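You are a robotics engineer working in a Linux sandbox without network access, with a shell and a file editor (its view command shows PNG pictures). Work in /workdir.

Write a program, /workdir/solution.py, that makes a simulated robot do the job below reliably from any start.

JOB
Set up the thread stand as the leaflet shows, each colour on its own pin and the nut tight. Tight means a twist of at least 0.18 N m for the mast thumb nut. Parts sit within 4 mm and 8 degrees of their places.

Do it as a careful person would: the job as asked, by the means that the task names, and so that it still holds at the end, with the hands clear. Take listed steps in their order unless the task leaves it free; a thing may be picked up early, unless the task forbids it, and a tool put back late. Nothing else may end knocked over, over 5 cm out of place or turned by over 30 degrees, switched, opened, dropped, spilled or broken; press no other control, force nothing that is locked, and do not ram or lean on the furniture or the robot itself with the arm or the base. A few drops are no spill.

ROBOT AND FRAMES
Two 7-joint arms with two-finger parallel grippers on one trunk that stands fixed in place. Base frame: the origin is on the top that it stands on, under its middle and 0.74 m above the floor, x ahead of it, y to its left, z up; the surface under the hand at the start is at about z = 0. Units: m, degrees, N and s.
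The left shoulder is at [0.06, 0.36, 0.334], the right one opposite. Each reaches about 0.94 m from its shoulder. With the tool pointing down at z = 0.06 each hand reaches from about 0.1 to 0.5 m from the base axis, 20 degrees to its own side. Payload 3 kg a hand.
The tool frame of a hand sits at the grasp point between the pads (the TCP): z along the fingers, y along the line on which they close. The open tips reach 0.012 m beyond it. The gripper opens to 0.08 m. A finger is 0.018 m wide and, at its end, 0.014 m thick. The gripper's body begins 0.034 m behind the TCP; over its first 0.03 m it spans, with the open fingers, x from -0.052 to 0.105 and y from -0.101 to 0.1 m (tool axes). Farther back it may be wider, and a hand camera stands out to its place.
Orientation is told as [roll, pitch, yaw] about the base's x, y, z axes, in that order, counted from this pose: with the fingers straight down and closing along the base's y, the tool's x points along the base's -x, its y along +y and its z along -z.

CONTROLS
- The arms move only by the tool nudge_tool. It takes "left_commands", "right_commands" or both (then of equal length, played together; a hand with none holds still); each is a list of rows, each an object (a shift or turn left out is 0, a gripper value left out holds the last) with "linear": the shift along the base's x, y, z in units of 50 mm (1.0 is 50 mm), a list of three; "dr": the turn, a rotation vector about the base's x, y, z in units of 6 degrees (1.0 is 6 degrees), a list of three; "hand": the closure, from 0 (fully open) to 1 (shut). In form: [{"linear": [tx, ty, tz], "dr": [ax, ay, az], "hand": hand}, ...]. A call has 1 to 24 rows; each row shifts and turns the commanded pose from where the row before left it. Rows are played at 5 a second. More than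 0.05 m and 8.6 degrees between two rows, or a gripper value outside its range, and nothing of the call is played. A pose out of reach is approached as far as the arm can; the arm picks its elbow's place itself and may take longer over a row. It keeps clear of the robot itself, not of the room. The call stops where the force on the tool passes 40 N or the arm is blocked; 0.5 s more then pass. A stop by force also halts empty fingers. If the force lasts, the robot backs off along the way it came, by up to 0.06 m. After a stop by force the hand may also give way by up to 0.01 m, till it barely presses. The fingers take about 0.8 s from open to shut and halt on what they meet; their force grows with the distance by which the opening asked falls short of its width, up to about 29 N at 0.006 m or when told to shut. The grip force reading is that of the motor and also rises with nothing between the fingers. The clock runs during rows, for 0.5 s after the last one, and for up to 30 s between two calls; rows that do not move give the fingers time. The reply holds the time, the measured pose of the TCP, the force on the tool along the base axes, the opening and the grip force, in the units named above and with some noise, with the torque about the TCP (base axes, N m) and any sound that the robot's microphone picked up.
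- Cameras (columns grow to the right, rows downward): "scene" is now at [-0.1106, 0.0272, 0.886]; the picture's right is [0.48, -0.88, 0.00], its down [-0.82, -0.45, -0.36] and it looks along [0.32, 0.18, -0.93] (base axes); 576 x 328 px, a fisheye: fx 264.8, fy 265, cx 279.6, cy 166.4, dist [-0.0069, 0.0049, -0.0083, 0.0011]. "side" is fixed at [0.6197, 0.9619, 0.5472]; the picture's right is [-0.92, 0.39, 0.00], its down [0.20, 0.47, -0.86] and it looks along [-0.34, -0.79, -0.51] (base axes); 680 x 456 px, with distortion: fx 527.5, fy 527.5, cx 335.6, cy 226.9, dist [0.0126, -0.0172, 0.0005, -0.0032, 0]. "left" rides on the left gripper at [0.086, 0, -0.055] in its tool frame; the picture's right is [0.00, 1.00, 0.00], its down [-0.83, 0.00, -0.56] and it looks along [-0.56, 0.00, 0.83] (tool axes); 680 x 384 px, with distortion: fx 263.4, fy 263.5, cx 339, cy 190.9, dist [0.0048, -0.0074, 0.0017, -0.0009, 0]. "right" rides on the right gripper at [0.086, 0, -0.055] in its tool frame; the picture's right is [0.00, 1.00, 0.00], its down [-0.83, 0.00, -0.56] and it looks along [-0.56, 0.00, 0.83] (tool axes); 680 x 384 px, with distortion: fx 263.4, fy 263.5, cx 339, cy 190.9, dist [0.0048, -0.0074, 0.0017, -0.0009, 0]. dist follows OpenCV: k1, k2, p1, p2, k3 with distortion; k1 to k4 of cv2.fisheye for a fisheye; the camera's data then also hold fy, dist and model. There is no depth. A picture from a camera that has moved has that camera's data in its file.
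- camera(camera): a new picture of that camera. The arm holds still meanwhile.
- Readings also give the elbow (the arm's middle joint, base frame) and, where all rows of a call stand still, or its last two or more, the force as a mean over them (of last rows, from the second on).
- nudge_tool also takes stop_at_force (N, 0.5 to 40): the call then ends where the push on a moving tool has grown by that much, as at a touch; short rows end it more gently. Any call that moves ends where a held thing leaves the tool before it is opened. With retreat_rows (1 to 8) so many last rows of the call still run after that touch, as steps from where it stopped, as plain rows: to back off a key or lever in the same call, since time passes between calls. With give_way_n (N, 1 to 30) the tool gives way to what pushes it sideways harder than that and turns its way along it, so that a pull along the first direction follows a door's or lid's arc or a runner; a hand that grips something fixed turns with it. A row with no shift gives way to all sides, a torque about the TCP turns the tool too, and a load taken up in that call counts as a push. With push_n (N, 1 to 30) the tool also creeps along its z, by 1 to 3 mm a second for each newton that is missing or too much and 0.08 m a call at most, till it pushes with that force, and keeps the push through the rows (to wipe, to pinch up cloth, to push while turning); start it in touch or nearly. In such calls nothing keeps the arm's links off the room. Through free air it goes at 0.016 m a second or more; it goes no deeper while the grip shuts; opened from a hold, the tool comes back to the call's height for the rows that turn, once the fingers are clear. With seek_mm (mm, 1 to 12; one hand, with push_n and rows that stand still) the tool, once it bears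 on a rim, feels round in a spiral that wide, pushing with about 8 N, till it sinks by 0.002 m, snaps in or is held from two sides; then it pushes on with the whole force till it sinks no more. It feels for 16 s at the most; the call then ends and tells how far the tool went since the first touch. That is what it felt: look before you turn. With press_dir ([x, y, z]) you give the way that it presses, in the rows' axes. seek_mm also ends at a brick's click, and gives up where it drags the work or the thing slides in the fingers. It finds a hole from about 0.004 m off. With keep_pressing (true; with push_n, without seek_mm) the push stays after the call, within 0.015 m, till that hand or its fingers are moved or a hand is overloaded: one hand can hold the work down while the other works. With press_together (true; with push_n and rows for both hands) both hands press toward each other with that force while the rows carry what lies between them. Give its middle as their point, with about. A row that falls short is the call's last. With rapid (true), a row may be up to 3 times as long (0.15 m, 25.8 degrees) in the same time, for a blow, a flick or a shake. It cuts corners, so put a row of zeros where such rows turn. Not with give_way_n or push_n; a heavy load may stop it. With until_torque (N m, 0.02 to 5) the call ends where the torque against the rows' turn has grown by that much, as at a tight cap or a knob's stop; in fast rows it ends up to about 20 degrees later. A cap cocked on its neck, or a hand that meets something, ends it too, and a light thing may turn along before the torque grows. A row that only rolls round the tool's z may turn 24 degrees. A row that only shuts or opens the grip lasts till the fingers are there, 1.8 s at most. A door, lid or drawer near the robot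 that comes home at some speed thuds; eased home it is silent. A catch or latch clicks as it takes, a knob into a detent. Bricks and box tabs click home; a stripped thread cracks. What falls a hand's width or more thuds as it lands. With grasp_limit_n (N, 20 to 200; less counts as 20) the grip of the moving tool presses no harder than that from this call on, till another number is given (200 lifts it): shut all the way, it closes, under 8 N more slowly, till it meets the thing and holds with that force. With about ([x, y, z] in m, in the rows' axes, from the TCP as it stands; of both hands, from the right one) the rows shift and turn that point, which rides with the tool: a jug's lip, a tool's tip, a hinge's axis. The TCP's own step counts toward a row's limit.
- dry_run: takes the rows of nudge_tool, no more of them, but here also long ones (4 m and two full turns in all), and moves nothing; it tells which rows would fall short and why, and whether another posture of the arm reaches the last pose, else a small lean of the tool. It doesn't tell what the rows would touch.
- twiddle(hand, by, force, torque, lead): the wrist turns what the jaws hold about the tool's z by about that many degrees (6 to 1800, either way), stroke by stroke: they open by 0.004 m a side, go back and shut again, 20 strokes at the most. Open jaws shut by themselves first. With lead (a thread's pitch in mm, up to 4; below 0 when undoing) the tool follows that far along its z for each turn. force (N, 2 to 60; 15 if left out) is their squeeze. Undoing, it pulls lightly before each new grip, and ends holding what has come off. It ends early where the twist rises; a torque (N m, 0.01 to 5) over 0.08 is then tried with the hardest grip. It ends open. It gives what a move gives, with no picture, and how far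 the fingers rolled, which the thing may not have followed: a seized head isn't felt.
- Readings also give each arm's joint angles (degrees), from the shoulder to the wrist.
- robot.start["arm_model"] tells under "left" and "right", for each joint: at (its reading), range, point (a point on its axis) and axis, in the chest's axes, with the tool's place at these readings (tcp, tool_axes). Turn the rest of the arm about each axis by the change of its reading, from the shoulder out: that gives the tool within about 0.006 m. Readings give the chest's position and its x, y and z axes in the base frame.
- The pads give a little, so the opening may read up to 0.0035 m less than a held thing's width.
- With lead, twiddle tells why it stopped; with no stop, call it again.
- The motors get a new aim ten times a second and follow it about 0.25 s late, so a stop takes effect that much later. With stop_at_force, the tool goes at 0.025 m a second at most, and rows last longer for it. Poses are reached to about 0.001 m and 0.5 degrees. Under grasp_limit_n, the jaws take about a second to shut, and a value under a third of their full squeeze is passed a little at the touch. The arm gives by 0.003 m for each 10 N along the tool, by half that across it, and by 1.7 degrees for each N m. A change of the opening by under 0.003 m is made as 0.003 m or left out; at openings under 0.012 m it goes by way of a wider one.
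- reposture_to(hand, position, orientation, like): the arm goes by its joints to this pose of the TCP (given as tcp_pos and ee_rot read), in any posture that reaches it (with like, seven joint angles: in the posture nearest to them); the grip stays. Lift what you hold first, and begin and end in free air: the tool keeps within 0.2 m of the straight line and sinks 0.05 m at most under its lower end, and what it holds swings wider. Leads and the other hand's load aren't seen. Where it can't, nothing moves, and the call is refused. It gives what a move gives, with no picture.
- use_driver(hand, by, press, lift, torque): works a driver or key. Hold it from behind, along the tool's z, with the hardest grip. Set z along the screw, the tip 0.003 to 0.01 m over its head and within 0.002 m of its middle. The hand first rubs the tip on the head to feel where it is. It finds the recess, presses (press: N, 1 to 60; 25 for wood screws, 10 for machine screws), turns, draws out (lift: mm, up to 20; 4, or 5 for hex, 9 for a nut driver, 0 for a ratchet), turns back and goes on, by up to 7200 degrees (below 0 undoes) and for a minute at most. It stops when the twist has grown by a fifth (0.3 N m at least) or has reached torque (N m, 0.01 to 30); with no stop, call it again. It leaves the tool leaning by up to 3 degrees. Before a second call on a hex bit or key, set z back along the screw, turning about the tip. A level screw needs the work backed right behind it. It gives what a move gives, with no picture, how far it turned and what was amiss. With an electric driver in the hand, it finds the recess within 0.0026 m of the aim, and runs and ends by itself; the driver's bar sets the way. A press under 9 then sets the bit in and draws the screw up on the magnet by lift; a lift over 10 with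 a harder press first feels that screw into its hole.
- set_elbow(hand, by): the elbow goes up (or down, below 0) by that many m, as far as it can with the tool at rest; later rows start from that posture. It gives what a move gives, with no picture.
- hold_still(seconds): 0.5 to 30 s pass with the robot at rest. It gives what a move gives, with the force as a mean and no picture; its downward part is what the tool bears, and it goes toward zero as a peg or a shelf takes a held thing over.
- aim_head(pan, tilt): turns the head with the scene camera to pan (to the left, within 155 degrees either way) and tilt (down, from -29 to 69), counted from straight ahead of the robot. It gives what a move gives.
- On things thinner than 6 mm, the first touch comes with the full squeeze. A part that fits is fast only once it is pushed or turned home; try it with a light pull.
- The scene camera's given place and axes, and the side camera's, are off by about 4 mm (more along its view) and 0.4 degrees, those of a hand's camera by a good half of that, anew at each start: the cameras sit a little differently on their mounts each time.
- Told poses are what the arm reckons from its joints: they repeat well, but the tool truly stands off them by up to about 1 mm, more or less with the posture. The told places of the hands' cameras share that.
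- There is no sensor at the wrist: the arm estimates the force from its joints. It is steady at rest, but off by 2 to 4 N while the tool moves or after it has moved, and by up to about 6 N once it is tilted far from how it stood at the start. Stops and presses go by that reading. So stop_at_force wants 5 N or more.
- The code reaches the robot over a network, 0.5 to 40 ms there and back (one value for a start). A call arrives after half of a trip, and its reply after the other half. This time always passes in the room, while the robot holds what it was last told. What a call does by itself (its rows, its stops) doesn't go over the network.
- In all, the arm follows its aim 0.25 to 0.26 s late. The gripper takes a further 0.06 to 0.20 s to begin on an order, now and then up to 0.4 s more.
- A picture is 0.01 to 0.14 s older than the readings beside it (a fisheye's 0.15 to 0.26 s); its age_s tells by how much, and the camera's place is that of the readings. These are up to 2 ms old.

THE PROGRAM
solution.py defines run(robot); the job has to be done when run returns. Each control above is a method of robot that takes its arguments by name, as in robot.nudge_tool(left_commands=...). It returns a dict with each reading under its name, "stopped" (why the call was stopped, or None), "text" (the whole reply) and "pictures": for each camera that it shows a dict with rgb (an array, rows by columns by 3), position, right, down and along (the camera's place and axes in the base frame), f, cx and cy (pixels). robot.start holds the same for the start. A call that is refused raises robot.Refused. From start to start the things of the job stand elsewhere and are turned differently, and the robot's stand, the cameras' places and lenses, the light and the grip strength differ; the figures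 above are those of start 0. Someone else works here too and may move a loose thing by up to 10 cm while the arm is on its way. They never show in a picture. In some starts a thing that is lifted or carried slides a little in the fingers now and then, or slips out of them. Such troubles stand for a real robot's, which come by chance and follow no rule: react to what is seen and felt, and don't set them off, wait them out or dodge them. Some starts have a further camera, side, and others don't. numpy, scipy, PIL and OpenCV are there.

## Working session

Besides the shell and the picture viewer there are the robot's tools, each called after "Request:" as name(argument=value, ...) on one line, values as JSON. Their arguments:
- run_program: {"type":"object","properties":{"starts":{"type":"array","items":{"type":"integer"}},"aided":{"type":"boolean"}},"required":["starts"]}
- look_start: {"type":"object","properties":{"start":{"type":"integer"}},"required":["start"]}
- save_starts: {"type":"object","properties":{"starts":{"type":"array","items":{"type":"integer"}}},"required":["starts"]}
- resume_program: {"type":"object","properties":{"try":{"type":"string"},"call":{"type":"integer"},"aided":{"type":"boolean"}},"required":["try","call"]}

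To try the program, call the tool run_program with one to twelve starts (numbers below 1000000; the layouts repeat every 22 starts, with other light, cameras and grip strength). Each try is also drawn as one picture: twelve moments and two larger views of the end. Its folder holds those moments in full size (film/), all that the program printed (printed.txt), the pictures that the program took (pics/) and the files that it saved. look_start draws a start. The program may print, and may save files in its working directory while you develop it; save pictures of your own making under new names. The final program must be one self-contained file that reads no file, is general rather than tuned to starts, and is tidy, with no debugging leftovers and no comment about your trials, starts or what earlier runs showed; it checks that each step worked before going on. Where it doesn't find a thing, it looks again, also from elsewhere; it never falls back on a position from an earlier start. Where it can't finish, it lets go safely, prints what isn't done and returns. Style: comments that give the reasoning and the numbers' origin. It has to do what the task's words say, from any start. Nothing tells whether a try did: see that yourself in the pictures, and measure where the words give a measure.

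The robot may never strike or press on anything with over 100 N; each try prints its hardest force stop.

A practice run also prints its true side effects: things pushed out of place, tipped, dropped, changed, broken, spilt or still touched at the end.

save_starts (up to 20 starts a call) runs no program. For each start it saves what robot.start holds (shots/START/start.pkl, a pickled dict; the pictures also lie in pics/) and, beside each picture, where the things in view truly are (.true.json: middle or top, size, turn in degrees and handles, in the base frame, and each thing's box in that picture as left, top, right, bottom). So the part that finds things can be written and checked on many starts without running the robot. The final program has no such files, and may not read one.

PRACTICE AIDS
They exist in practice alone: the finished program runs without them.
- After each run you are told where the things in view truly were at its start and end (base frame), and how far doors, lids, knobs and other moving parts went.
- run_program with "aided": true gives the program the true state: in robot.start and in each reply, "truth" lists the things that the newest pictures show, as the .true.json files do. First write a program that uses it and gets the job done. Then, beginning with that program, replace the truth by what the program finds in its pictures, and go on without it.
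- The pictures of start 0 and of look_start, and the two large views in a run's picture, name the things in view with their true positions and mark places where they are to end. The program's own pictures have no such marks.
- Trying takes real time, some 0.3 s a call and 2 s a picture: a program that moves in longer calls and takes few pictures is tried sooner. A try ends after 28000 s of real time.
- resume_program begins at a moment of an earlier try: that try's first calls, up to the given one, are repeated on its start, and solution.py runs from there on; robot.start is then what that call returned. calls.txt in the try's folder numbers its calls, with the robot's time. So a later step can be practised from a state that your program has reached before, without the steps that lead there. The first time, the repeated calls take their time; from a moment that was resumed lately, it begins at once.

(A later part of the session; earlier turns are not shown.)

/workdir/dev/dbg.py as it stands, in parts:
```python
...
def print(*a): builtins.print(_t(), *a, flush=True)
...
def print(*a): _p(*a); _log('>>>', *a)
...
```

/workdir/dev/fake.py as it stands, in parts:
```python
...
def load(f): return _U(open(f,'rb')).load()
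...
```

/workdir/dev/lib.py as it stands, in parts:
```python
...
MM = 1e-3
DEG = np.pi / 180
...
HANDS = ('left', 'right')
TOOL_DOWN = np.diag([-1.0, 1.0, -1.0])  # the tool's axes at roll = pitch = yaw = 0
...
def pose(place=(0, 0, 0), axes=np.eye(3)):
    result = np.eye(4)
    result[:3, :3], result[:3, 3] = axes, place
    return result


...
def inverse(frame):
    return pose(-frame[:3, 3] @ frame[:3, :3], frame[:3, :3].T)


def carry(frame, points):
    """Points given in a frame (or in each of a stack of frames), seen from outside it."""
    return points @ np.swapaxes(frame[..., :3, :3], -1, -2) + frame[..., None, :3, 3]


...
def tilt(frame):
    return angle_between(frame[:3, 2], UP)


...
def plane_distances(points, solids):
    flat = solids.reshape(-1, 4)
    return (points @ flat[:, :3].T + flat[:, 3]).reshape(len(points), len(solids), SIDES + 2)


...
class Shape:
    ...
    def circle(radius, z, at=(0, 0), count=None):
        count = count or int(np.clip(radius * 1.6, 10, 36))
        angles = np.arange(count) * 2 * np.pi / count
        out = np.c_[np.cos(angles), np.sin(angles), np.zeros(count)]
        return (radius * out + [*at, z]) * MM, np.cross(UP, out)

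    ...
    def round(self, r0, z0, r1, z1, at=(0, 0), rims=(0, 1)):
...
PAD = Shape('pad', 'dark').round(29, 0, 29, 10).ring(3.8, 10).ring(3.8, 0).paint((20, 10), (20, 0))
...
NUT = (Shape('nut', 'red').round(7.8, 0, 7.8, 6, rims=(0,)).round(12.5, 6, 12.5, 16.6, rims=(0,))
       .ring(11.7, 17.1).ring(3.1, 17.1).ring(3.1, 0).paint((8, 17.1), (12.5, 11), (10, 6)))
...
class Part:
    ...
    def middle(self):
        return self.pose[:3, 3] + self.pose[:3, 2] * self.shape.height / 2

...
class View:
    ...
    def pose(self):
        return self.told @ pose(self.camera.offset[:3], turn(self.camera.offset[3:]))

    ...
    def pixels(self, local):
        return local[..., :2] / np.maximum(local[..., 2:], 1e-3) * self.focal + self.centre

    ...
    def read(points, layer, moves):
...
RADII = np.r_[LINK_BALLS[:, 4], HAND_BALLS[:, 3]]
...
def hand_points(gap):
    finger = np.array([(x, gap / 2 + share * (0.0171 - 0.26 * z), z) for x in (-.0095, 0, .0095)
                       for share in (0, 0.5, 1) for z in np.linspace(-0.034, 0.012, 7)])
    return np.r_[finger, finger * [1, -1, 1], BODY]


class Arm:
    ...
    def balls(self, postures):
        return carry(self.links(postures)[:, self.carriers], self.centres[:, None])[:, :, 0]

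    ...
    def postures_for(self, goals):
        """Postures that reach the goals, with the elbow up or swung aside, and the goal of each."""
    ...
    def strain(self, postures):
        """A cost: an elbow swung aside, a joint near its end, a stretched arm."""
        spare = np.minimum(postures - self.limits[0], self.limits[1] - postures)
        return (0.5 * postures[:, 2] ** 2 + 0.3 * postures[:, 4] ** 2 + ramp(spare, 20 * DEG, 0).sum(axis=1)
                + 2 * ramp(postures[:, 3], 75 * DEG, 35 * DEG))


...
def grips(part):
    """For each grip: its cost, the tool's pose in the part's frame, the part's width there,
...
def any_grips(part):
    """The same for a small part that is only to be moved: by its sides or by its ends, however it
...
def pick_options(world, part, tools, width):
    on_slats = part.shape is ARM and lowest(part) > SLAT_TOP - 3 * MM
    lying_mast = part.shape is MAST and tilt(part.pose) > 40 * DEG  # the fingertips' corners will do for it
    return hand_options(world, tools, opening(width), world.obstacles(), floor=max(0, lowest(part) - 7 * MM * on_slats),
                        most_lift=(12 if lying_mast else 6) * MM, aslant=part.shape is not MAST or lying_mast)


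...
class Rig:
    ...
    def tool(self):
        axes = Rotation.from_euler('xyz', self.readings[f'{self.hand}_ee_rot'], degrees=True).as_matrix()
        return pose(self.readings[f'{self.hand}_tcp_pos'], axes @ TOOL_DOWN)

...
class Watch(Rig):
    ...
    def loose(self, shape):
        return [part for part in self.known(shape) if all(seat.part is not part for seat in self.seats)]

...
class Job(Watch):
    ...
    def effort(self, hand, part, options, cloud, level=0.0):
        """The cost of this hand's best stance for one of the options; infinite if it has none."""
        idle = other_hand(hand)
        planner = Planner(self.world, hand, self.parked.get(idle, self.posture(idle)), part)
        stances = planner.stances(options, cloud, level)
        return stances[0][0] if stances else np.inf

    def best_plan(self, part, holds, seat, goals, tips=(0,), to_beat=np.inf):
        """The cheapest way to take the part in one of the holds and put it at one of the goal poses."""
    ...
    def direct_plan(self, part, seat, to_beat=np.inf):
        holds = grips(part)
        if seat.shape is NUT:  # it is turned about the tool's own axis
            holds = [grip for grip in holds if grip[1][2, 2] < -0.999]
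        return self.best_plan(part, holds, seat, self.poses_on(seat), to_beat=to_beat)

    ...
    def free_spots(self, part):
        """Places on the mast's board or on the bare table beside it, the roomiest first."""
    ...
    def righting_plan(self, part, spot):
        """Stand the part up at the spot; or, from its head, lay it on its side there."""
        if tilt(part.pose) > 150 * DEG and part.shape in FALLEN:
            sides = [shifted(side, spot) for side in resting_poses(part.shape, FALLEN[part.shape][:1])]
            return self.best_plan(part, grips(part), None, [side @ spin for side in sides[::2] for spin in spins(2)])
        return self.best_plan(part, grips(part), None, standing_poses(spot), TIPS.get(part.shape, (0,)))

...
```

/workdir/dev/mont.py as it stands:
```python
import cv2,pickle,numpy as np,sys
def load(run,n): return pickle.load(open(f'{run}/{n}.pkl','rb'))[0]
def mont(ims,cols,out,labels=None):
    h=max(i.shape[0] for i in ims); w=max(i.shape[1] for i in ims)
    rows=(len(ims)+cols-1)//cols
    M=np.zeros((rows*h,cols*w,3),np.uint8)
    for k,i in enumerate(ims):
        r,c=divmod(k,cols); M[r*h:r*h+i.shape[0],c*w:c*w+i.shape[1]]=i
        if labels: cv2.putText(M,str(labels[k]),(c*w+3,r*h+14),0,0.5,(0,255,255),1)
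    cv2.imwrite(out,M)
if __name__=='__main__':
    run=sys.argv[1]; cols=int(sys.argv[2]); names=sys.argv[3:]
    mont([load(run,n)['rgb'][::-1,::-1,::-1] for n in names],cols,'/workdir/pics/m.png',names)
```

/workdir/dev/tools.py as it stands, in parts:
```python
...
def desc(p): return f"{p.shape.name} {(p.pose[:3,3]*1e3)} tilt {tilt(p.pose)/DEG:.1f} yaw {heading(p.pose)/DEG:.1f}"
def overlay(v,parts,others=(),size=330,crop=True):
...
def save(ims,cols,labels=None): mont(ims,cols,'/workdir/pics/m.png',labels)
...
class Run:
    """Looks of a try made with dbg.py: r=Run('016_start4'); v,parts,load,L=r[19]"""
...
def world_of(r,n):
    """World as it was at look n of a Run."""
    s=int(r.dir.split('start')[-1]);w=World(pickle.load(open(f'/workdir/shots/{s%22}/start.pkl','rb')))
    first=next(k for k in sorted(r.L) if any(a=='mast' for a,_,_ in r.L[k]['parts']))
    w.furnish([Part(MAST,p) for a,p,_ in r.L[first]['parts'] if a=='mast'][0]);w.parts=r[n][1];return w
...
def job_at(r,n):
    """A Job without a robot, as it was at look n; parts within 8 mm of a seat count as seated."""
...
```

```bash
cd /workdir/dev; export OMP_NUM_THREADS=1; cat > /tmp/s98.py <<'EOF'
from tools import *
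def offline(name,n):
    r=Run(name)
    j=job_at(r,n);j.hand='left';j.tried=Counter()
    j.parked={}
    for h in HANDS:
        side=1 if h=='left' else -1
        arm=j.world.arms[h]
        q,_=arm.postures_for(pose([.38,side*.5,.3],TOOL_DOWN)[None])
        j.parked[h]=q[np.argmin(arm.strain(q))]
    j.posture=lambda hand:j.parked[hand]
    return r,j
EOF
cat > /tmp/a.py <<'EOF'
exec(open('/tmp/s98.py').read())
r,j=offline('032_start98',116)
for p in j.world.parts: print(desc(p))
print(j.world.rest.pose[:3,3])
nut=j.loose(NUT)[0];seat=j.seats[-1]
for b in (0,4,8,12):
    j.world.brush=b*MM
    print('brush',b)
    for cost,hold,width,tools in grips(nut):
        o=pick_options(j.world,nut,tools,width)
        cloud=np.r_[hand_points(width)[::5], carry(inverse(hold), nut.shape.bulk)]
        if o: print('  grip lean',round(180-tilt(hold)/DEG),len(o),[round(j.effort(h,nut,o,cloud),1) for h in HANDS])
    n=0
    for cost,hold,width,tools in any_grips(nut):
        o=pick_options(j.world,nut,tools,width)
        cloud=np.r_[hand_points(width)[::5], carry(inverse(hold), nut.shape.bulk)]
        if o: n+=1;print('  any lean',round(180-tilt(hold)/DEG),round(cost,1),len(o),[round(j.effort(h,nut,o,cloud),1) for h in HANDS])
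v=r[116][0]
save([overlay(r[k][0],[r[k][1][-1]],crop=False) for k in (114,115,116)],2)
EOF
PYTHONPATH=$PYTHONPATH:. python3 /tmp/a.py
```

```text
base [267.8 -53.7   0.1] tilt 0.3 yaw -90.3
mast [267.1 -53.9  14.8] tilt 0.3 yaw -45.3
cone [ 325.5 -112.    23.9] tilt 0.3 yaw -90.3
cone [ 209.6 -111.4   24.4] tilt 0.3 yaw -90.3
cone [210.2   4.6  24.3] tilt 0.3 yaw -90.3
holder [326.2   4.   23.8] tilt 0.3 yaw -90.3
holder [210.2   4.6  24.3] tilt 0.3 yaw -90.3
holder [ 209.6 -111.4   24.4] tilt 0.3 yaw -90.3
holder [ 325.5 -112.    23.9] tilt 0.3 yaw -90.3
guide arm [267.9 -53.7 190.8] tilt 0.3 yaw 44.7
guide arm [268.  -53.7 214.8] tilt 0.3 yaw -45.3
pad [210.1   4.6  14.3] tilt 0.3 yaw -90.3
pad [ 325.5 -112.    13.9] tilt 0.3 yaw -90.3
pad [326.1   4.   13.8] tilt 0.3 yaw -90.3
pad [ 209.5 -111.4   14.4] tilt 0.3 yaw -90.3
nut [ 502.9 -411.5    8. ] tilt 0.0 yaw 0.0
spacer [267.9 -53.7 196.8] tilt 0.3 yaw -45.3
cone [326.2   4.   23.8] tilt 0.3 yaw -90.3
[ 0.5 -0.3  0. ]
brush 0
  grip lean 10 2 [inf, np.float64(4.7)]
  grip lean 20 6 [inf, np.float64(5.2)]
  grip lean 32 6 [inf, np.float64(3.2)]
  any lean 10 2.7 2 [inf, np.float64(5.6)]
  any lean 32 3.1 2 [inf, np.float64(4.7)]
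  any lean 20 3.3 2 [inf, np.float64(6.3)]
  any lean 10 3.5 2 [inf, np.float64(4.8)]
  any lean 32 3.9 2 [inf, np.float64(3.5)]
  any lean 32 4.1 2 [inf, np.float64(4.3)]
  any lean 20 4.1 2 [inf, np.float64(5.0)]
  any lean 32 4.9 2 [inf, np.float64(3.2)]
brush 4
  grip lean 10 6 [inf, np.float64(4.7)]
  grip lean 20 6 [inf, np.float64(5.2)]
  grip lean 32 6 [inf, np.float64(3.2)]
  any lean 20 2.3 2 [inf, np.float64(8.4)]
  any lean 10 2.7 2 [inf, np.float64(5.6)]
  any lean 32 3.1 2 [inf, np.float64(4.7)]
  any lean 20 3.1 2 [inf, np.float64(6.0)]
  any lean 20 3.3 2 [inf, np.float64(6.3)]
  any lean 10 3.5 2 [inf, np.float64(4.8)]
  any lean 32 3.9 2 [inf, np.float64(3.5)]
  any lean 32 4.1 2 [inf, np.float64(4.3)]
  any lean 20 4.1 2 [inf, np.float64(5.0)]
  any lean 32 4.9 2 [inf, np.float64(3.2)]
brush 8
  grip lean 10 6 [inf, np.float64(4.7)]
  grip lean 20 6 [inf, np.float64(5.2)]
  grip lean 20 2 [inf, np.float64(3.8)]
  grip lean 32 2 [inf, np.float64(6.6)]
  grip lean 32 10 [inf, np.float64(3.2)]
  any lean 20 2.3 2 [inf, np.float64(6.7)]
  any lean 10 2.7 2 [inf, np.float64(5.6)]
  any lean 32 3.1 2 [inf, np.float64(4.7)]
  any lean 20 3.1 2 [inf, np.float64(5.5)]
  any lean 20 3.1 2 [inf, np.float64(4.5)]
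  any lean 20 3.3 2 [inf, np.float64(6.3)]
  any lean 20 3.3 2 [inf, np.float64(4.3)]
  any lean 10 3.5 2 [inf, np.float64(4.8)]
  any lean 32 3.9 2 [inf, np.float64(3.5)]
  any lean 32 4.1 2 [inf, np.float64(4.3)]
  any lean 20 4.1 2 [inf, np.float64(5.0)]
  any lean 20 4.1 2 [inf, np.float64(2.5)]
  any lean 32 4.9 2 [inf, np.float64(3.2)]
brush 12
  grip lean 10 6 [inf, np.float64(4.7)]
  grip lean 20 6 [inf, np.float64(5.2)]
  grip lean 20 6 [inf, np.float64(2.8)]
  grip lean 32 2 [inf, np.float64(6.4)]
  grip lean 32 10 [inf, np.float64(3.2)]
  any lean 10 1.7 2 [inf, np.float64(7.2)]
  any lean 20 2.3 2 [inf, np.float64(6.7)]
  any lean 20 2.3 2 [inf, np.float64(4.2)]
  any lean 10 2.5 2 [inf, np.float64(5.8)]
  any lean 10 2.7 2 [inf, np.float64(5.6)]
  any lean 32 3.1 2 [inf, np.float64(4.7)]
  any lean 20 3.1 2 [inf, np.float64(5.5)]
  any lean 20 3.1 2 [inf, np.float64(3.0)]
  any lean 20 3.3 2 [inf, np.float64(6.3)]
  any lean 20 3.3 2 [inf, np.float64(3.9)]
  any lean 10 3.5 2 [inf, np.float64(4.8)]
  any lean 32 3.9 2 [inf, np.float64(3.5)]
  any lean 32 4.1 2 [inf, np.float64(4.3)]
  any lean 20 4.1 2 [inf, np.float64(5.0)]
  any lean 20 4.1 2 [inf, np.float64(2.5)]
  any lean 32 4.9 2 [inf, np.float64(3.2)]
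```

```bash
cd /workdir/dev; export OMP_NUM_THREADS=1; cat > /tmp/a.py <<'EOF'
exec(open('/tmp/s98.py').read())
r,j=offline('032_start98',116)
nut=j.loose(NUT)[0];seat=j.seats[-1]
t=time.time()
print('putback',j.best_plan(nut, grips(nut), None, [nut.pose]),time.time()-t)
spots=j.free_spots(nut);print(np.array(spots)*1e3)
for s in spots:
    real,nut.pose=nut.pose,pose(s);d=j.direct_plan(nut,seat);nut.pose=real
    p=j.righting_plan(nut,s)
    print(s*1e3,d and d.cost,p and p.cost,time.time()-t)
EOF
PYTHONPATH=$PYTHONPATH:. python3 /tmp/a.py
```

```text
putback None 0.14889860153198242
[[ 440.    -4.8    0. ]
 [ 440.   -64.8    0. ]
 [ 380.  -244.8    8. ]
 [ 440.  -244.8    8. ]
 [ 440.  -124.8    0. ]
 [ 400.  -304.8    8. ]]
[440.   -4.8   0. ] 2.396133293136029 6.349728548627238 1.0514204502105713
[440.  -64.8   0. ] 3.8085602640725096 7.806278179353367 1.8830227851867676
[ 380.  -244.8    8. ] 3.1326446388172933 6.125047201253701 2.791503429412842
[ 440.  -244.8    8. ] 3.112107461447429 5.7340343711199555 3.7781074047088623
[ 440.  -124.8    0. ] 3.0738805917744587 7.029698436605084 4.6910481452941895
[ 400.  -304.8    8. ] 3.095978673725238 5.868989744252559 5.668319463729858
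```

```bash
cd /workdir/dev; W=200 ./key.sh 032_start106 | sed -n 18,75p; cat key.sh
```

```text
[ 379.6 150 c189 p43] >>> Once more: the left arm finds no way there.
[ 379.6 161 c189 p43] PLAN right pad [ 184. -384. 8.1] tilt 0.0 yaw 0.1 s0.81 -> pad for khaki cost 14.2
[ 407.1 161 c200 p43] >>> Once more: the right arm finds no way there.
[ 407.1 173 c200 p43] PLAN right pad [ 184. -384. 8.1] tilt 0.0 yaw 0.1 s0.81 -> pad for khaki cost 15.4
[ 424.6 173 c205 p43] >>> Once more: the right arm finds no way there.
[ 424.6 184 c205 p43] PLAN left pad [ 184. -384. 8.1] tilt 0.0 yaw 0.1 s0.81 -> pad for khaki cost 15.5
[ 449.5 185 c214 p43] >>> Once more: the left arm finds no way there.
[ 449.5 197 c214 p43] PLAN left pad [ 184. -384. 8.1] tilt 0.0 yaw 0.1 s0.81 -> pad for khaki cost 16.7
[ 465.3 197 c217 p43] >>> Once more: the left arm finds no way there.
[ 465.3 209 c217 p43] PLAN right pad [ 184. -384. 8.1] tilt 0.0 yaw 0.1 s0.81 -> pad for khaki cost 17.2
[ 493.7 209 c227 p43] >>> Once more: the right arm finds no way there.
[ 493.7 222 c227 p43] PLAN right pad [ 184. -384. 8.1] tilt 0.0 yaw 0.1 s0.81 -> pad for khaki cost 18.4
[ 512.3 222 c232 p43] >>> Once more: the right arm finds no way there.
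[ 512.3 234 c232 p43] PLAN left pad [ 184. -384. 8.1] tilt 0.0 yaw 0.1 s0.81 -> pad for khaki cost 18.5
[ 538.9 234 c240 p43] >>> Once more: the left arm finds no way there.
[ 538.9 246 c240 p43] PLAN left pad [ 184. -384. 8.1] tilt 0.0 yaw 0.1 s0.81 -> pad for khaki cost 19.7
[ 554.3 247 c243 p43] >>> Once more: the left arm finds no way there.
[ 554.3 259 c243 p43] PLAN right pad [ 184. -384. 8.1] tilt 0.0 yaw 0.1 s0.81 -> pad for khaki cost 20.2
[ 571.0 259 c246 p43] >>> Once more: the left arm was stopped: stopped (left hand): the arm was blocked; the commanded pose is now the measured one.
[ 571.0 271 c246 p43] PLAN left pad [ 184. -384. 8.1] tilt 0.0 yaw 0.1 s0.81 -> pad for khaki cost 21.2
[ 584.0 271 c247 p43] >>> Once more: the left arm was stopped: stopped (left hand): the arm was blocked (forearm on something outside); the commanded pose is now the measured one.
[ 584.0 282 c247 p43] PLAN right pad [ 184. -384. 8.1] tilt 0.0 yaw 0.1 s0.81 -> pad for khaki cost 21.7
[ 596.4 282 c248 p43] >>> Once more: the left arm was stopped: stopped (left hand): the arm was blocked (forearm on something outside); the commanded pose is now the measured one.
[ 596.4 294 c248 p43] PLAN left pad [ 184. -384. 8.1] tilt 0.0 yaw 0.1 s0.81 -> pad for khaki cost 22.7
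[ 615.1 295 c253 p43] >>> Once more: the left arm finds no way there.
[ 615.1 306 c253 p43] PLAN right pad [ 184. -384. 8.1] tilt 0.0 yaw 0.1 s0.81 -> pad for khaki cost 23.2
[ 642.1 307 c263 p43] >>> Once more: the right arm finds no way there.
[ 642.1 318 c263 p43] PLAN right pad [ 184. -384. 8.1] tilt 0.0 yaw 0.1 s0.81 -> pad for khaki cost 24.4
[ 659.2 318 c268 p43] >>> Once more: the right arm finds no way there.
[ 659.2 330 c268 p43] PLAN left pad [ 184. -384. 8.1] tilt 0.0 yaw 0.1 s0.81 -> pad for khaki cost 24.5
[ 685.2 331 c276 p43] >>> Once more: the left arm finds no way there.
[ 685.2 342 c276 p43] PLAN left pad [ 184. -384. 8.1] tilt 0.0 yaw 0.1 s0.81 -> pad for khaki cost 25.7
[ 700.4 343 c279 p43] >>> Once more: the left arm finds no way there.
[ 700.4 355 c279 p43] PLAN right pad [ 184. -384. 8.1] tilt 0.0 yaw 0.1 s0.81 -> pad for khaki cost 26.2
[ 726.0 355 c288 p43] >>> Once more: the right arm finds no way there.
[ 726.0 367 c288 p43] PLAN right pad [ 184. -384. 8.1] tilt 0.0 yaw 0.1 s0.81 -> pad for khaki cost 27.4
[ 742.7 367 c292 p43] >>> Once more: the right arm finds no way there.
[ 742.7 378 c292 p43] PLAN left pad [ 184. -384. 8.1] tilt 0.0 yaw 0.1 s0.81 -> pad for khaki cost 27.5
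[ 761.4 378 c296 p43] >>> Once more: the left arm was stopped: stopped (left hand): the arm was blocked (forearm on something outside); the commanded pose is now the measured one.
[ 761.4 378 c296 p43] >>> Stopping: the tries are used up.
[ 765.3 378 c299 p43] >>> Not done: pad for khaki, holder for black, holder for white, holder for green, holder for khaki, mast, black cone, white cone, green cone, khaki cone, lower guide arm, spacer
[ 765.3 378 c299 p43] >>> END
#!/bin/bash
# key.sh RUN [from to] : key lines of a log;  ALL=1 for every line
f=$(ls -d /workdir/runs/$1* | head -1)/log.txt
awk -v a=${2:-0} -v b=${3:-99999} '{t=$0; sub(/^\[ */,"",t); t=t+0; if(t>=a&&t<=b) print}' $f | { if [ -n "$ALL" ]; then cat; else grep -v "\]   \|TRACK\|LOAD\|THREAD True\|SITS True\|SURVEY\|CAL"; fi; } | sed 's/  */ /g' | cut -c1-${W:-190}
```

View /workdir/shots/18/pics/000_scene.png

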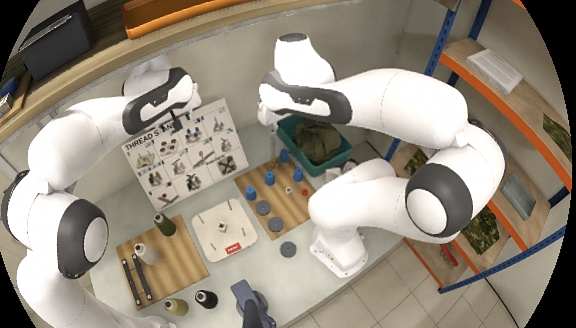

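```bash
cd /workdir/dev; export OMP_NUM_THREADS=1; cat > /tmp/a.py <<'EOF'
exec(open('/tmp/s98.py').read())
r,j=offline('032_start106',43)
for p in j.world.parts: print(desc(p))
print(j.world.rest.pose[:3,3]*1e3)
p=j.loose(PAD)[0]
for cost,hold,width,tools in grips(p):
    o=pick_options(j.world,p,tools,width)
    ya=[round(Rotation.from_matrix(x.tool[:3,:3]@TOOL_DOWN).as_euler('xyz',degrees=True)[2]) for x in o]
    print(round(np.degrees(np.arctan2(-hold[0,2],-hold[2,2]))),sorted(set(ya)))
ns=[n for n in r.L if n<44]
best=[]
for n in ns:
    v=r[n][0];c=carry(inverse(v.pose),p.middle[None]);uv=v.pixels(c)[0]
    if c[0,2]>0 and 0<uv[0]<680 and 0<uv[1]<384: best.append((np.linalg.norm(c),n))
print(sorted(best))
save([overlay(r[k][0],[p],crop=False) for _,k in sorted(best)[:4]],2)
EOF
PYTHONPATH=$PYTHONPATH:. python3 /tmp/a.py; ALL=1 W=220 ./key.sh 032_start106 554 600
```

```text
base [290.7 -47.2   1.8] tilt 0.2 yaw -2.3
mast [ 432.5 -346.5    7.8] tilt 0.1 yaw 0.0
cone [390.6 138.3   8.4] tilt 0.1 yaw 0.1
cone [ 86.8 116.2   0.1] tilt 0.2 yaw 1.3
cone [108.4 221.    0.3] tilt 0.2 yaw 1.0
cone [321.6 244.2   7.9] tilt 0.0 yaw 0.1
holder [ 378.8 -296.5    9.9] tilt 0.0 yaw -0.0
holder [ 359.4 -202.1    8.8] tilt 0.1 yaw 0.0
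holder [ 331.6 -398.1    8. ] tilt 0.1 yaw 0.7
holder [ 439.2 -400.1    8. ] tilt 0.0 yaw -0.2
guide arm [270.9 309.7  15.3] tilt 0.0 yaw 0.1
guide arm [270.8 359.7  15.5] tilt 0.1 yaw 0.1
pad [ 230.4 -102.8   15.7] tilt 0.2 yaw -2.3
pad [ 184.  -384.     8.1] tilt 0.0 yaw 0.1
pad [235.1  13.1  15.6] tilt 0.2 yaw -2.3
nut [ 258.6 -378.8    8. ] tilt 0.0 yaw 0.1
spacer [ 295.7 -329.2    8. ] tilt 0.0 yaw -0.0
pad [351.    8.5  15.9] tilt 0.2 yaw -2.3
[ 432.5 -346.5    8. ]
0 [-180, -170, -160, -150, -140, -130, -120, -110, -100, -90, -80, -70, -60, -50, -40, -30, -20, -10, 0, 10, 20, 30, 40, 50, 60, 70, 80, 90, 100, 110, 120, 130, 140, 150, 160, 170]
10 [-180, -170, -160, -150, -140, -130, -120, -110, -100, -90, -80, -70, -60, -50, -40, -30, -20, -10, 0, 10, 20, 30, 40, 50, 60, 70, 80, 90, 100, 110, 120, 130, 140, 150, 160, 170]
-10 [-180, -170, -160, -150, -140, -130, -120, -110, -100, -90, -80, -70, -60, -50, -40, -30, -20, -10, 0, 10, 20, 30, 40, 50, 60, 70, 80, 90, 100, 110, 120, 130, 140, 150, 160, 170]
20 [-180, -170, -160, -150, -140, -130, -120, -110, -100, -90, -80, -70, -60, -50, -40, -30, -20, -10, 0, 10, 20, 30, 40, 50, 60, 70, 80, 90, 100, 110, 120, 130, 140, 150, 160, 170]
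-20 [-180, -170, -160, -150, -140, -130, -120, -110, -100, -90, -80, -70, -60, -50, -40, -30, -20, -10, 0, 10, 20, 30, 40, 50, 60, 70, 80, 90, 100, 110, 120, 130, 170]
32 [-180, -170, -160, -150, -140, -130, -120, -110, -100, -90, -80, -70, -60, -50, -40, -30, -20, -10, 0, 10, 20, 30, 40, 50, 60, 70, 80, 90, 100, 110, 120, 130, 140, 150, 160, 170]
-32 [-170, -130, -120, -110, -100, -90, -80, -70, -60, -50, -40, -30, -20, -10, 0, 10, 20, 30, 40, 50, 60]
45 [-180, -170, -160, -150, -140, -130, -120, -110, -100, -90, -70, -60, -50, -40, -30, 40, 50, 60, 70, 80, 90, 100, 110, 120, 130, 140, 150, 160, 170]
-45 []
60 []
-60 []
[(np.float64(0.2686819526163021), 34), (np.float64(0.2818205030655419), 40), (np.float64(0.3489900377466029), 39), (np.float64(0.3564505223214351), 16), (np.float64(0.36936464035990946), 15), (np.float64(0.38705072367763144), 23), (np.float64(0.39036601836972007), 17), (np.float64(0.4015452656760529), 14), (np.float64(0.4122921645666802), 24), (np.float64(0.44583354946396053), 21), (np.float64(0.507946882159853), 18), (np.float64(0.5149489464990343), 26), (np.float64(0.5159591114600799), 13), (np.float64(0.5199076973689978), 28), (np.float64(0.5217008240636895), 43), (np.float64(0.5233218477300542), 42), (np.float64(0.5537642531583747), 41), (np.float64(0.5887765303417233), 20), (np.float64(0.6249667453478754), 22)]
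[ 554.3 247 c243 p43] repos l 1.1s [ 258.9 -340.7 162.8] [ 0.3 32.1 30.1] F[-0.7 0.7 -1. ] gap 69.0 dq [ 2. 5. -1. -2. 11. -8. 14.] err 3.7 rooms [327. 40. 27. 52.] 
[ 554.3 247 c243 p43] >>> Once more: the left arm finds no way there.
[ 554.3 259 c243 p43] PLAN right pad [ 184. -384. 8.1] tilt 0.0 yaw 0.1 s0.81 -> pad for khaki cost 20.2
[ 568.2 259 c244 p43] repos l 13.9s [ 371.4 -161.4 169.6] [-3.9 27. 0.3] F[ 1.2 -1.4 1.5] gap 69.0 dq [ 14. -18. 7. 16. -8. 13. 43.] err 0.9 rooms [305. 93. 52. 52.] 
[ 569.9 259 c245 p43] repos l 1.7s [414.6 41.4 192.8] [-13.9 31.7 -25. ] F[ 0.3 -0.1 0.2] gap 69.0 dq [ 15. -17. 6. 16. -7. 13. 43.] err 0.7 rooms [272. 253. 192. 52.] 
[ 571.0 259 c246 p43] repos l 1.1s [452.9 164.2 194.5] [ -7.2 27.5 -18.6] F[1. 1.5 0.4] gap 69.0 dq [ 27. -29. 19. 26. 20. -8. 23.] err 20.6 rooms [195. 413. 400. 52.] stopped (left hand): the arm was blocked; the comman
[ 571.0 259 c246 p43] >>> Once more: the left arm was stopped: stopped (left hand): the arm was blocked; the commanded pose is now the measured one.
[ 571.0 271 c246 p43] PLAN left pad [ 184. -384. 8.1] tilt 0.0 yaw 0.1 s0.81 -> pad for khaki cost 21.2
[ 584.0 271 c247 p43] repos l 13.0s [453.7 163.7 194.8] [ -7.2 27.4 -18.5] F[ 1.1 -0.7 0. ] gap 69.0 dq [ -7. 8. -8. -17. -7. -1. -5.] err 16.6 rooms [271. 351. 279. 52.] stopped (left hand): the arm was blocked (forearm
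[ 584.0 271 c247 p43] >>> Once more: the left arm was stopped: stopped (left hand): the arm was blocked (forearm on something outside); the commanded pose is now the measured one.
[ 584.0 282 c247 p43] PLAN right pad [ 184. -384. 8.1] tilt 0.0 yaw 0.1 s0.81 -> pad for khaki cost 21.7
[ 596.4 282 c248 p43] repos l 12.4s [452.6 166.8 194.3] [ -7. 27.5 -18.5] F[ 1.9 -0.4 -0.3] gap 69.0 dq [ 11. -29. 20. 30. 9. -5. 3.] err 29.7 rooms [122. 457. 409. 52.] stopped (left hand): the arm was blocked (forearm 
[ 596.4 282 c248 p43] >>> Once more: the left arm was stopped: stopped (left hand): the arm was blocked (forearm on something outside); the commanded pose is now the measured one.
[ 596.4 294 c248 p43] PLAN left pad [ 184. -384. 8.1] tilt 0.0 yaw 0.1 s0.81 -> pad for khaki cost 22.7
```

View /workdir/pics/m.png

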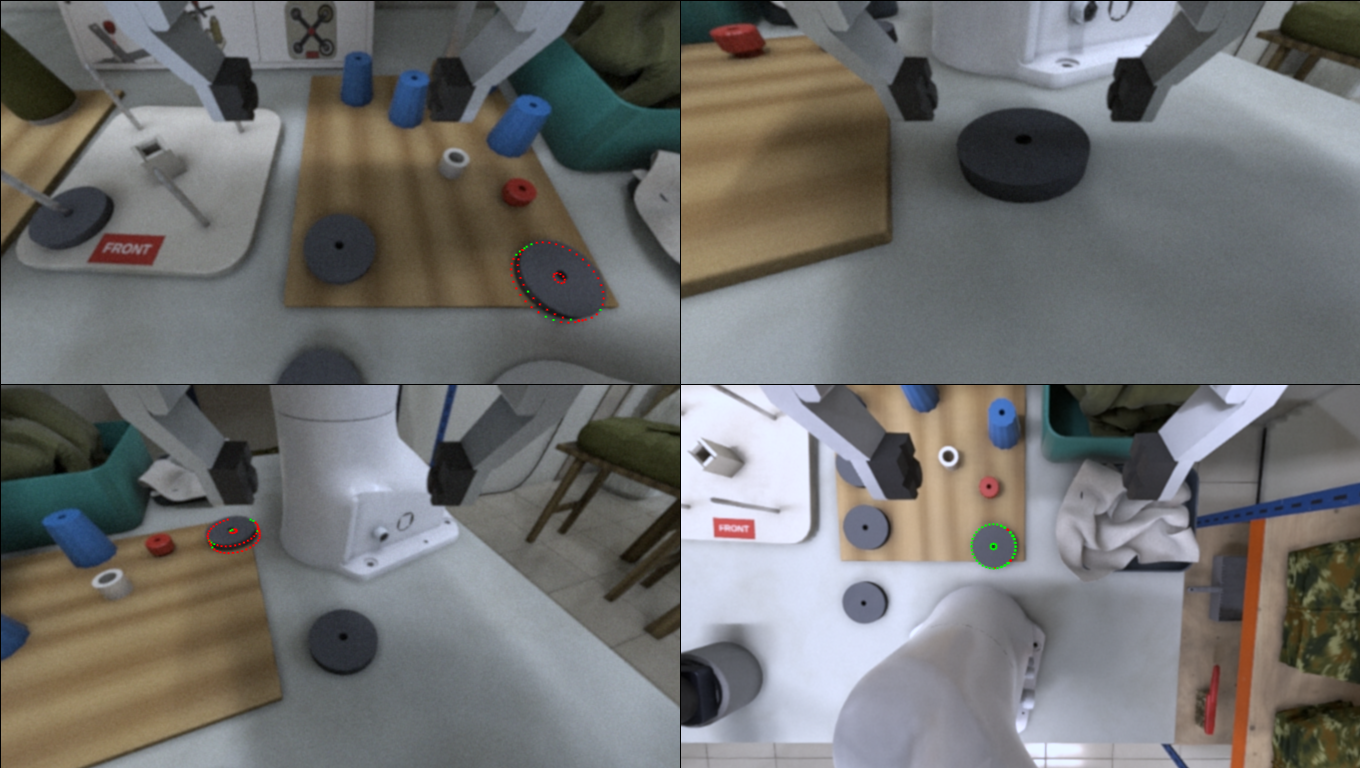

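```bash
cd /workdir/dev; export OMP_NUM_THREADS=1; cat > /tmp/a.py <<'EOF'
exec(open('/tmp/s98.py').read())
def postures(r):
    f=open(r.dir+'/postures.pkl','rb');P_=[]
    try:
        while True: P_.append(pickle.load(f))
    except EOFError: pass
    return P_
r,j=offline('032_start106',43)
P_=postures(r);arm=j.world.arms['left']
for i,(h,q,o,g,w) in enumerate(P_):
    t=j.world.arms[h].tools(q[None])[0]
    if h=='left' and abs(t[0,3]-.453)<.01 and abs(t[1,3]-.164)<.02:
        b=arm.balls(q[None])[0]
        d=plane_distances(b,j.world.fixtures).max(axis=2)-RADII[:,None]
        k=np.unravel_index(np.argsort(d,axis=None)[:3],d.shape)
        print(i,np.degrees(q).round(),t[:3,3]*1e3,[(a,c,round(d[a,c]*1e3)) for a,c in zip(*k)])
        last=b
print((last*1e3).round())
EOF
PYTHONPATH=$PYTHONPATH:. python3 /tmp/a.py; grep -l "blocked" ../runs/*/log.txt; grep -h "blocked" ../runs/*/log.txt | grep -v ">>>" | cut -c1-260 | sed 's/  */ /g'
```

```text
122 [-28. -12.   2. 153.  -7.  32.  28.] [444.4 166.4 213.3] [(np.int64(13), np.int64(6), 23), (np.int64(14), np.int64(6), 62), (np.int64(12), np.int64(6), 79)]
202 [  3.   9. -26. 128.  -6.  71.  -4.] [452.8 164.2 194.2] [(np.int64(12), np.int64(6), 20), (np.int64(9), np.int64(6), 21), (np.int64(11), np.int64(6), 30)]
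203 [  3.   9. -26. 128.  -6.  71.  -4.] [453.2 163.3 194.7] [(np.int64(12), np.int64(6), 20), (np.int64(9), np.int64(6), 21), (np.int64(11), np.int64(6), 30)]
204 [  3.   9. -26. 128.  -6.  71.  -4.] [452.6 166.5 194.3] [(np.int64(12), np.int64(6), 20), (np.int64(9), np.int64(6), 21), (np.int64(11), np.int64(6), 31)]
[[ 60. 360. 164.]
 [ 61. 340. 244.]
 [ 63. 290. 334.]
 [ 56. 430. 334.]
 [ 60. 360. 334.]
 [ 71. 385. 413.]
 [ 83. 361. 482.]
 [ 92. 361. 542.]
 [138. 362. 590.]
 [204. 381. 631.]
 [162. 279. 639.]
 [183. 330. 635.]
 [243. 288. 630.]
 [304. 278. 618.]
 [335. 262. 582.]
 [380. 289. 540.]
 [429. 303. 492.]
 [467. 289. 448.]
 [502. 261. 406.]
 [481. 200. 415.]
 [515. 175. 396.]
 [567. 159. 407.]
 [543. 161. 363.]
 [517. 163. 313.]
 [527. 220. 298.]
 [467. 101. 260.]
 [479. 143. 256.]
 [490. 186. 251.]
 [501. 228. 246.]
 [410. 189. 289.]
 [444. 180. 290.]
 [509. 156. 238.]
 [446. 123. 208.]
 [469. 209. 198.]]
../runs/031_start84/log.txt
../runs/032_start106/log.txt
[ 642.0 1706 c261 p69] repos l 1.9s [478.8 220.8 214.4] [ -10.3 -18.9 -171.3] F[-0.9 -1.8 -1.8] gap 68.7 dq [ 5. 16. -20. -20. 0. 15. 41.] err 3.3 rooms [214. 457. 413. 52.] stopped (left hand): the arm was blocked (forearm on something outside
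[ 650.1 1713 c262 p69] repos l 8.1s [466.4 223.8 204.3] [ -20.3 -12.9 -132.9] F[ 0.6 0.4 -1.1] gap 68.7 dq [-11. 1. 14. 2. -8. 1. -75.] err 40.4 rooms [241. 456. 425. 52.] stopped (left hand): the arm was blocked; the commanded pose is now th
[ 656.9 1718 c263 p69] repos l 6.8s [466.9 223.9 204.5] [ -19.8 -13.5 -135.3] F[-0.4 -0.4 -1.4] gap 68.7 dq [ 4. 0. -5. -2. 3. -0. 36.] err 33.5 rooms [259. 458. 427. 52.] stopped (left hand): the arm was blocked (forearm on something outside
[ 690.6 1726 c281 p70] repos l 1.7s [449.9 351.3 197.7] [-12.4 28.9 -25. ] F[ 0.6 0.9 -1. ] gap 79.8 dq [-30. 9. 22. -9. -13. 10. -20.] err 8.5 rooms [198. 465. 420. 52.] stopped (left hand): the arm was blocked; the commanded pose is now th
[ 571.0 259 c246 p43] repos l 1.1s [452.9 164.2 194.5] [ -7.2 27.5 -18.6] F[1. 1.5 0.4] gap 69.0 dq [ 27. -29. 19. 26. 20. -8. 23.] err 20.6 rooms [195. 413. 400. 52.] stopped (left hand): the arm was blocked; the commanded pose is now th
[ 584.0 271 c247 p43] repos l 13.0s [453.7 163.7 194.8] [ -7.2 27.4 -18.5] F[ 1.1 -0.7 0. ] gap 69.0 dq [ -7. 8. -8. -17. -7. -1. -5.] err 16.6 rooms [271. 351. 279. 52.] stopped (left hand): the arm was blocked (forearm on something outside
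[ 596.4 282 c248 p43] repos l 12.4s [452.6 166.8 194.3] [ -7. 27.5 -18.5] F[ 1.9 -0.4 -0.3] gap 69.0 dq [ 11. -29. 20. 30. 9. -5. 3.] err 29.7 rooms [122. 457. 409. 52.] stopped (left hand): the arm was blocked (forearm on something outside
[ 761.4 378 c296 p43] repos l 2.2s [557.5 150.9 236.8] [ 0.2 -2.2 15.8] F[ 2. 0.6 -1.7] gap 69.0 dq [-20. 14. -12. -18. 9. -15. 3.] err 4.0 rooms [219. 438. 410. 52.] stopped (left hand): the arm was blocked (forearm on something outside
```

```bash
cd /workdir; python3 - <<'EOF'
import json,glob
for s in (18,0,10):
    seen={}
    for f in glob.glob(f'shots/{s}/pics/*.true.json'):
        d=json.load(open(f))
        for t in (d if isinstance(d,list) else d.get('things',d)):
            seen[t['name'],tuple(t.get('centre',t.get('top')))]=t
    print(s,sorted({k[0] for k in seen}))
    for k,t in seen.items():
        if not any(w in k[0] for w in('pad','cone','holder','guide')): print('  ',k,t.get('size'),t.get('yaw'))
EOF
```

```text
18 ['cone holder', 'cone pad', 'overlock cone', 'square mast', 'thread guide arm', 'thread stand base']
   ('thread stand base', (0.29, -0.046, 0.045)) [0.2, 0.2, 0.09] -92.0
   ('square mast', (0.433, -0.345, 0.118)) [0.014, 0.014, 0.22] -90.0
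0 ['cone holder', 'cone pad', 'overlock cone', 'square mast', 'thread guide arm', 'thread stand base']
   ('thread stand base', (0.348, 0.154, 0.045)) [0.2, 0.2, 0.09] -89.0
   ('square mast', (0.483, -0.145, 0.118)) [0.014, 0.014, 0.22] -90.0
10 ['cone holder', 'cone pad', 'overlock cone', 'square mast', 'thread guide arm', 'thread stand base']
   ('thread stand base', (0.267, -0.055, 0.045)) [0.2, 0.2, 0.09] 180.0
   ('square mast', (0.483, -0.345, 0.118)) [0.014, 0.014, 0.22] -90.0
```

```bash
cd /workdir/dev; export OMP_NUM_THREADS=1; cat >> /tmp/s98.py <<'EOF'
def postures(r):
    f=open(r.dir+'/postures.pkl','rb');P_=[]
    try:
        while True: P_.append(pickle.load(f))
    except EOFError: pass
    return P_
EOF
cat > /tmp/a.py <<'EOF'
exec(open('/tmp/s98.py').read())
for name,n,pts in (('032_start106',43,[(452.9,164.2,194.5),(557.5,150.9,236.8)]),('031_start84',44,[(478.8,220.8,214.4),(466.4,223.8,204.3),(449.9,351.3,197.7)])):
    r,j=offline(name,n);arm=j.world.arms['left'];rest=j.world.rest.pose[:3,3]*[1,1,0]
    for pt in pts:
        qs=np.array([q for h,q,o,g,w in postures(r) if h=='left']);t=arm.tools(qs)[:,:3,3]*1e3
        q=qs[np.linalg.norm(t-pt,axis=1).argmin()];b=arm.balls(q[None])[0]
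        print(name,pt,np.degrees(q).round())
        for k in (9,10,11,12,13,14,15): print('    ',k,((b[k]-rest)*1e3).round(),'top',round((b[k,2]+RADII[k])*1e3))
# the highest that any link has been under the shelf without a block
rows=[]
for d in sorted(glob.glob('/workdir/runs/03[012]_*')):
    try: r=Run(d.split('/')[-1]);w=world_of(r,max(r.L))
    except Exception as e: continue
    rest=w.rest.pose[:3,3]*[1,1,0]
    for h,q,o,g,what in postures(r):
        if what=='ok':
            b=w.arms[h].balls(q[None])[0]-rest
            for k in range(8,20):
                if b[k,0]>-.16: rows.append((*b[k,:2]*1e3,(b[k,2]+RADII[k])*1e3,int(d.split('start')[1])%22))
rows=np.array(rows)
for y in range(-400,1000,100):
    s=rows[(rows[:,1]>=y)&(rows[:,1]<y+100)]
    if len(s): print(y,s[s[:,2].argmax()].round())
EOF
PYTHONPATH=$PYTHONPATH:. python3 /tmp/a.py; ls ../shots/18/pics; grep -l side ../shots/*/pics/*side.json | head -30 | tr '\n' ' '; ls ../shots/*/pics/000_side.png | tr '\n' ' '
```

```text
032_start106 (452.9, 164.2, 194.5) [  3.   9. -26. 128.  -6.  71.  -4.]
     9 [-227.  727.  631.] top 689
     10 [-270.  626.  638.] top 696
     11 [-248.  676.  635.] top 693
     12 [-188.  634.  630.] top 690
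     13 [-128.  624.  617.] top 675
     14 [-97. 608. 581.] top 639
     15 [-51. 634. 539.] top 591
032_start106 (557.5, 150.9, 236.8) [ -8.   5. -15. 128.   4.  46. -42.]
     9 [-249.  721.  641.] top 699
     10 [-292.  620.  643.] top 701
     11 [-270.  670.  642.] top 700
     12 [-210.  628.  641.] top 701
     13 [-149.  618.  632.] top 690
     14 [-115.  603.  598.] top 656
     15 [-62. 628. 565.] top 617
031_start84 (478.8, 220.8, 214.4) [ 12.   4. -31. 130.   3.  68. 152.]
     9 [-257.  734.  643.] top 701
     10 [-292.  630.  647.] top 705
     11 [-274.  682.  645.] top 703
     12 [-211.  645.  642.] top 702
     13 [-149.  639.  632.] top 690
     14 [-116.  626.  598.] top 656
     15 [-66. 656. 563.] top 615
031_start84 (466.4, 223.8, 204.3) [ 12.   4. -29. 132.  -0.  68. 117.]
     9 [-255.  736.  642.] top 700
     10 [-288.  631.  646.] top 704
     11 [-272.  684.  644.] top 702
     12 [-208.  648.  639.] top 699
     13 [-146.  643.  628.] top 686
     14 [-113.  631.  592.] top 650
     15 [-67. 662. 555.] top 607
031_start84 (449.9, 351.3, 197.7) [-41.   4.  40. 134.  -3.  74.  23.]
     9 [-272.  743.  647.] top 705
     10 [-274.  633.  642.] top 700
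     11 [-273.  688.  645.] top 703
     12 [-202.  672.  637.] top 697
     13 [-142.  686.  625.] top 683
     14 [-108.  688.  588.] top 646
     15 [-74. 734. 552.] top 604
-400 [ -53. -322.  718.    7.]
-300 [-101. -224.  728.    7.]
-200 [-156. -193.  728.    7.]
-100 [-153.  -96.  717.    7.]
0 [-156.   93.  683.   13.]
100 [-150.  159.  667.    4.]
200 [-156.  224.  649.    7.]
300 [-138.  340.  673.    5.]
400 [-148.  428.  659.    5.]
500 [-157.  567.  682.   18.]
600 [-149.  639.  690.   18.]
700 [-154.  752.  675.   18.]
800 [-158.  824.  612.   16.]
900 [-151.  904.  580.   14.]
000_left.json
000_left.png
000_left.true.json
000_right.json
000_right.png
000_right.true.json
000_scene.json
000_scene.png
000_scene.true.json
000_side.json
000_side.png
000_side.true.json
../shots/0/pics/000_side.png ../shots/1/pics/000_side.png ../shots/10/pics/000_side.png ../shots/11/pics/000_side.png ../shots/12/pics/000_side.png ../shots/13/pics/000_side.png ../shots/14/pics/000_side.png ../shots/15/pics/000_side.png ../shots/16/pics/000_side.png ../shots/17/pics/000_side.png ../shots/18/pics/000_side.png ../shots/19/pics/000_side.png ../shots/2/pics/000_side.png ../shots/20/pics/000_side.png ../shots/21/pics/000_side.png ../shots/22/pics/000_side.png ../shots/23/pics/000_side.png ../shots/24/pics/000_side.png ../shots/25/pics/000_side.png ../shots/26/pics/000_side.png ../shots/27/pics/000_side.png ../shots/28/pics/000_side.png ../shots/29/pics/000_side.png ../shots/3/pics/000_side.png ../shots/30/pics/000_side.png ../shots/31/pics/000_side.png ../shots/32/pics/000_side.png ../shots/33/pics/000_side.png ../shots/34/pics/000_side.png ../shots/35/pics/000_side.png ../shots/36/pics/000_side.png ../shots/37/pics/000_side.png ../shots/38/pics/000_side.png ../shots/39/pics/000_side.png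 ../shots/4/pics/000_side.png ../shots/5/pics/000_side.png ../shots/6/pics/000_side.png ../shots/7/pics/000_side.png ../shots/8/pics/000_side.png ../shots/9/pics/000_side.png 
```

```bash
cd /workdir/dev; export OMP_NUM_THREADS=1; cat > /tmp/a.py <<'EOF'
from tools import *
import json
def proj(j,pts):
    R=np.array([j['right'],j['down'],j['along']]);c=(pts-np.array(j['position']))@R.T
    K=np.array([[j['f'],0,j['cx']],[0,j.get('fy',j['f']),j['cy']],[0,0,1]])
    c=c[c[:,2]>.02]
    if len(c)==0: return np.zeros((0,2))
    if 'fish' in j.get('model',''): return cv2.fisheye.projectPoints(c[None].copy(),np.zeros(3),np.zeros(3),K,np.array(j['dist']))[0][0]
    return cv2.projectPoints(c,np.zeros(3),np.zeros(3),K,np.array(j['dist']))[0][:,0]
ims=[];labs=[]
for s in (18,7,0,10,5,13):
    st=pickle.load(open(f'/workdir/shots/{s}/start.pkl','rb'))
    m=None
    for f in glob.glob(f'/workdir/shots/{s}/pics/*.true.json'):
        d=json.load(open(f))
        for t in (d if isinstance(d,list) else d.get('things',d)):
            if 'mast' in t['name']: m=np.array(t['centre'])*[1,1,0]
    p=st['pictures']['scene'];im=p['rgb'][...,::-1].copy()
    if m is not None:
      for z,col in ((.71,(0,0,255)),(.74,(0,255,0))):
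        for u in proj(p,m+np.array([(-.15,y,z) for y in np.arange(-.6,.95,.05)])): cv2.circle(im,tuple(u.round().astype(int)),1,col,-1)
    ims.append(im);labs.append(f'{s} {m}')
save(ims,2,labs)
EOF
PYTHONPATH=$PYTHONPATH:. python3 /tmp/a.py
```

```text
(no output)
```

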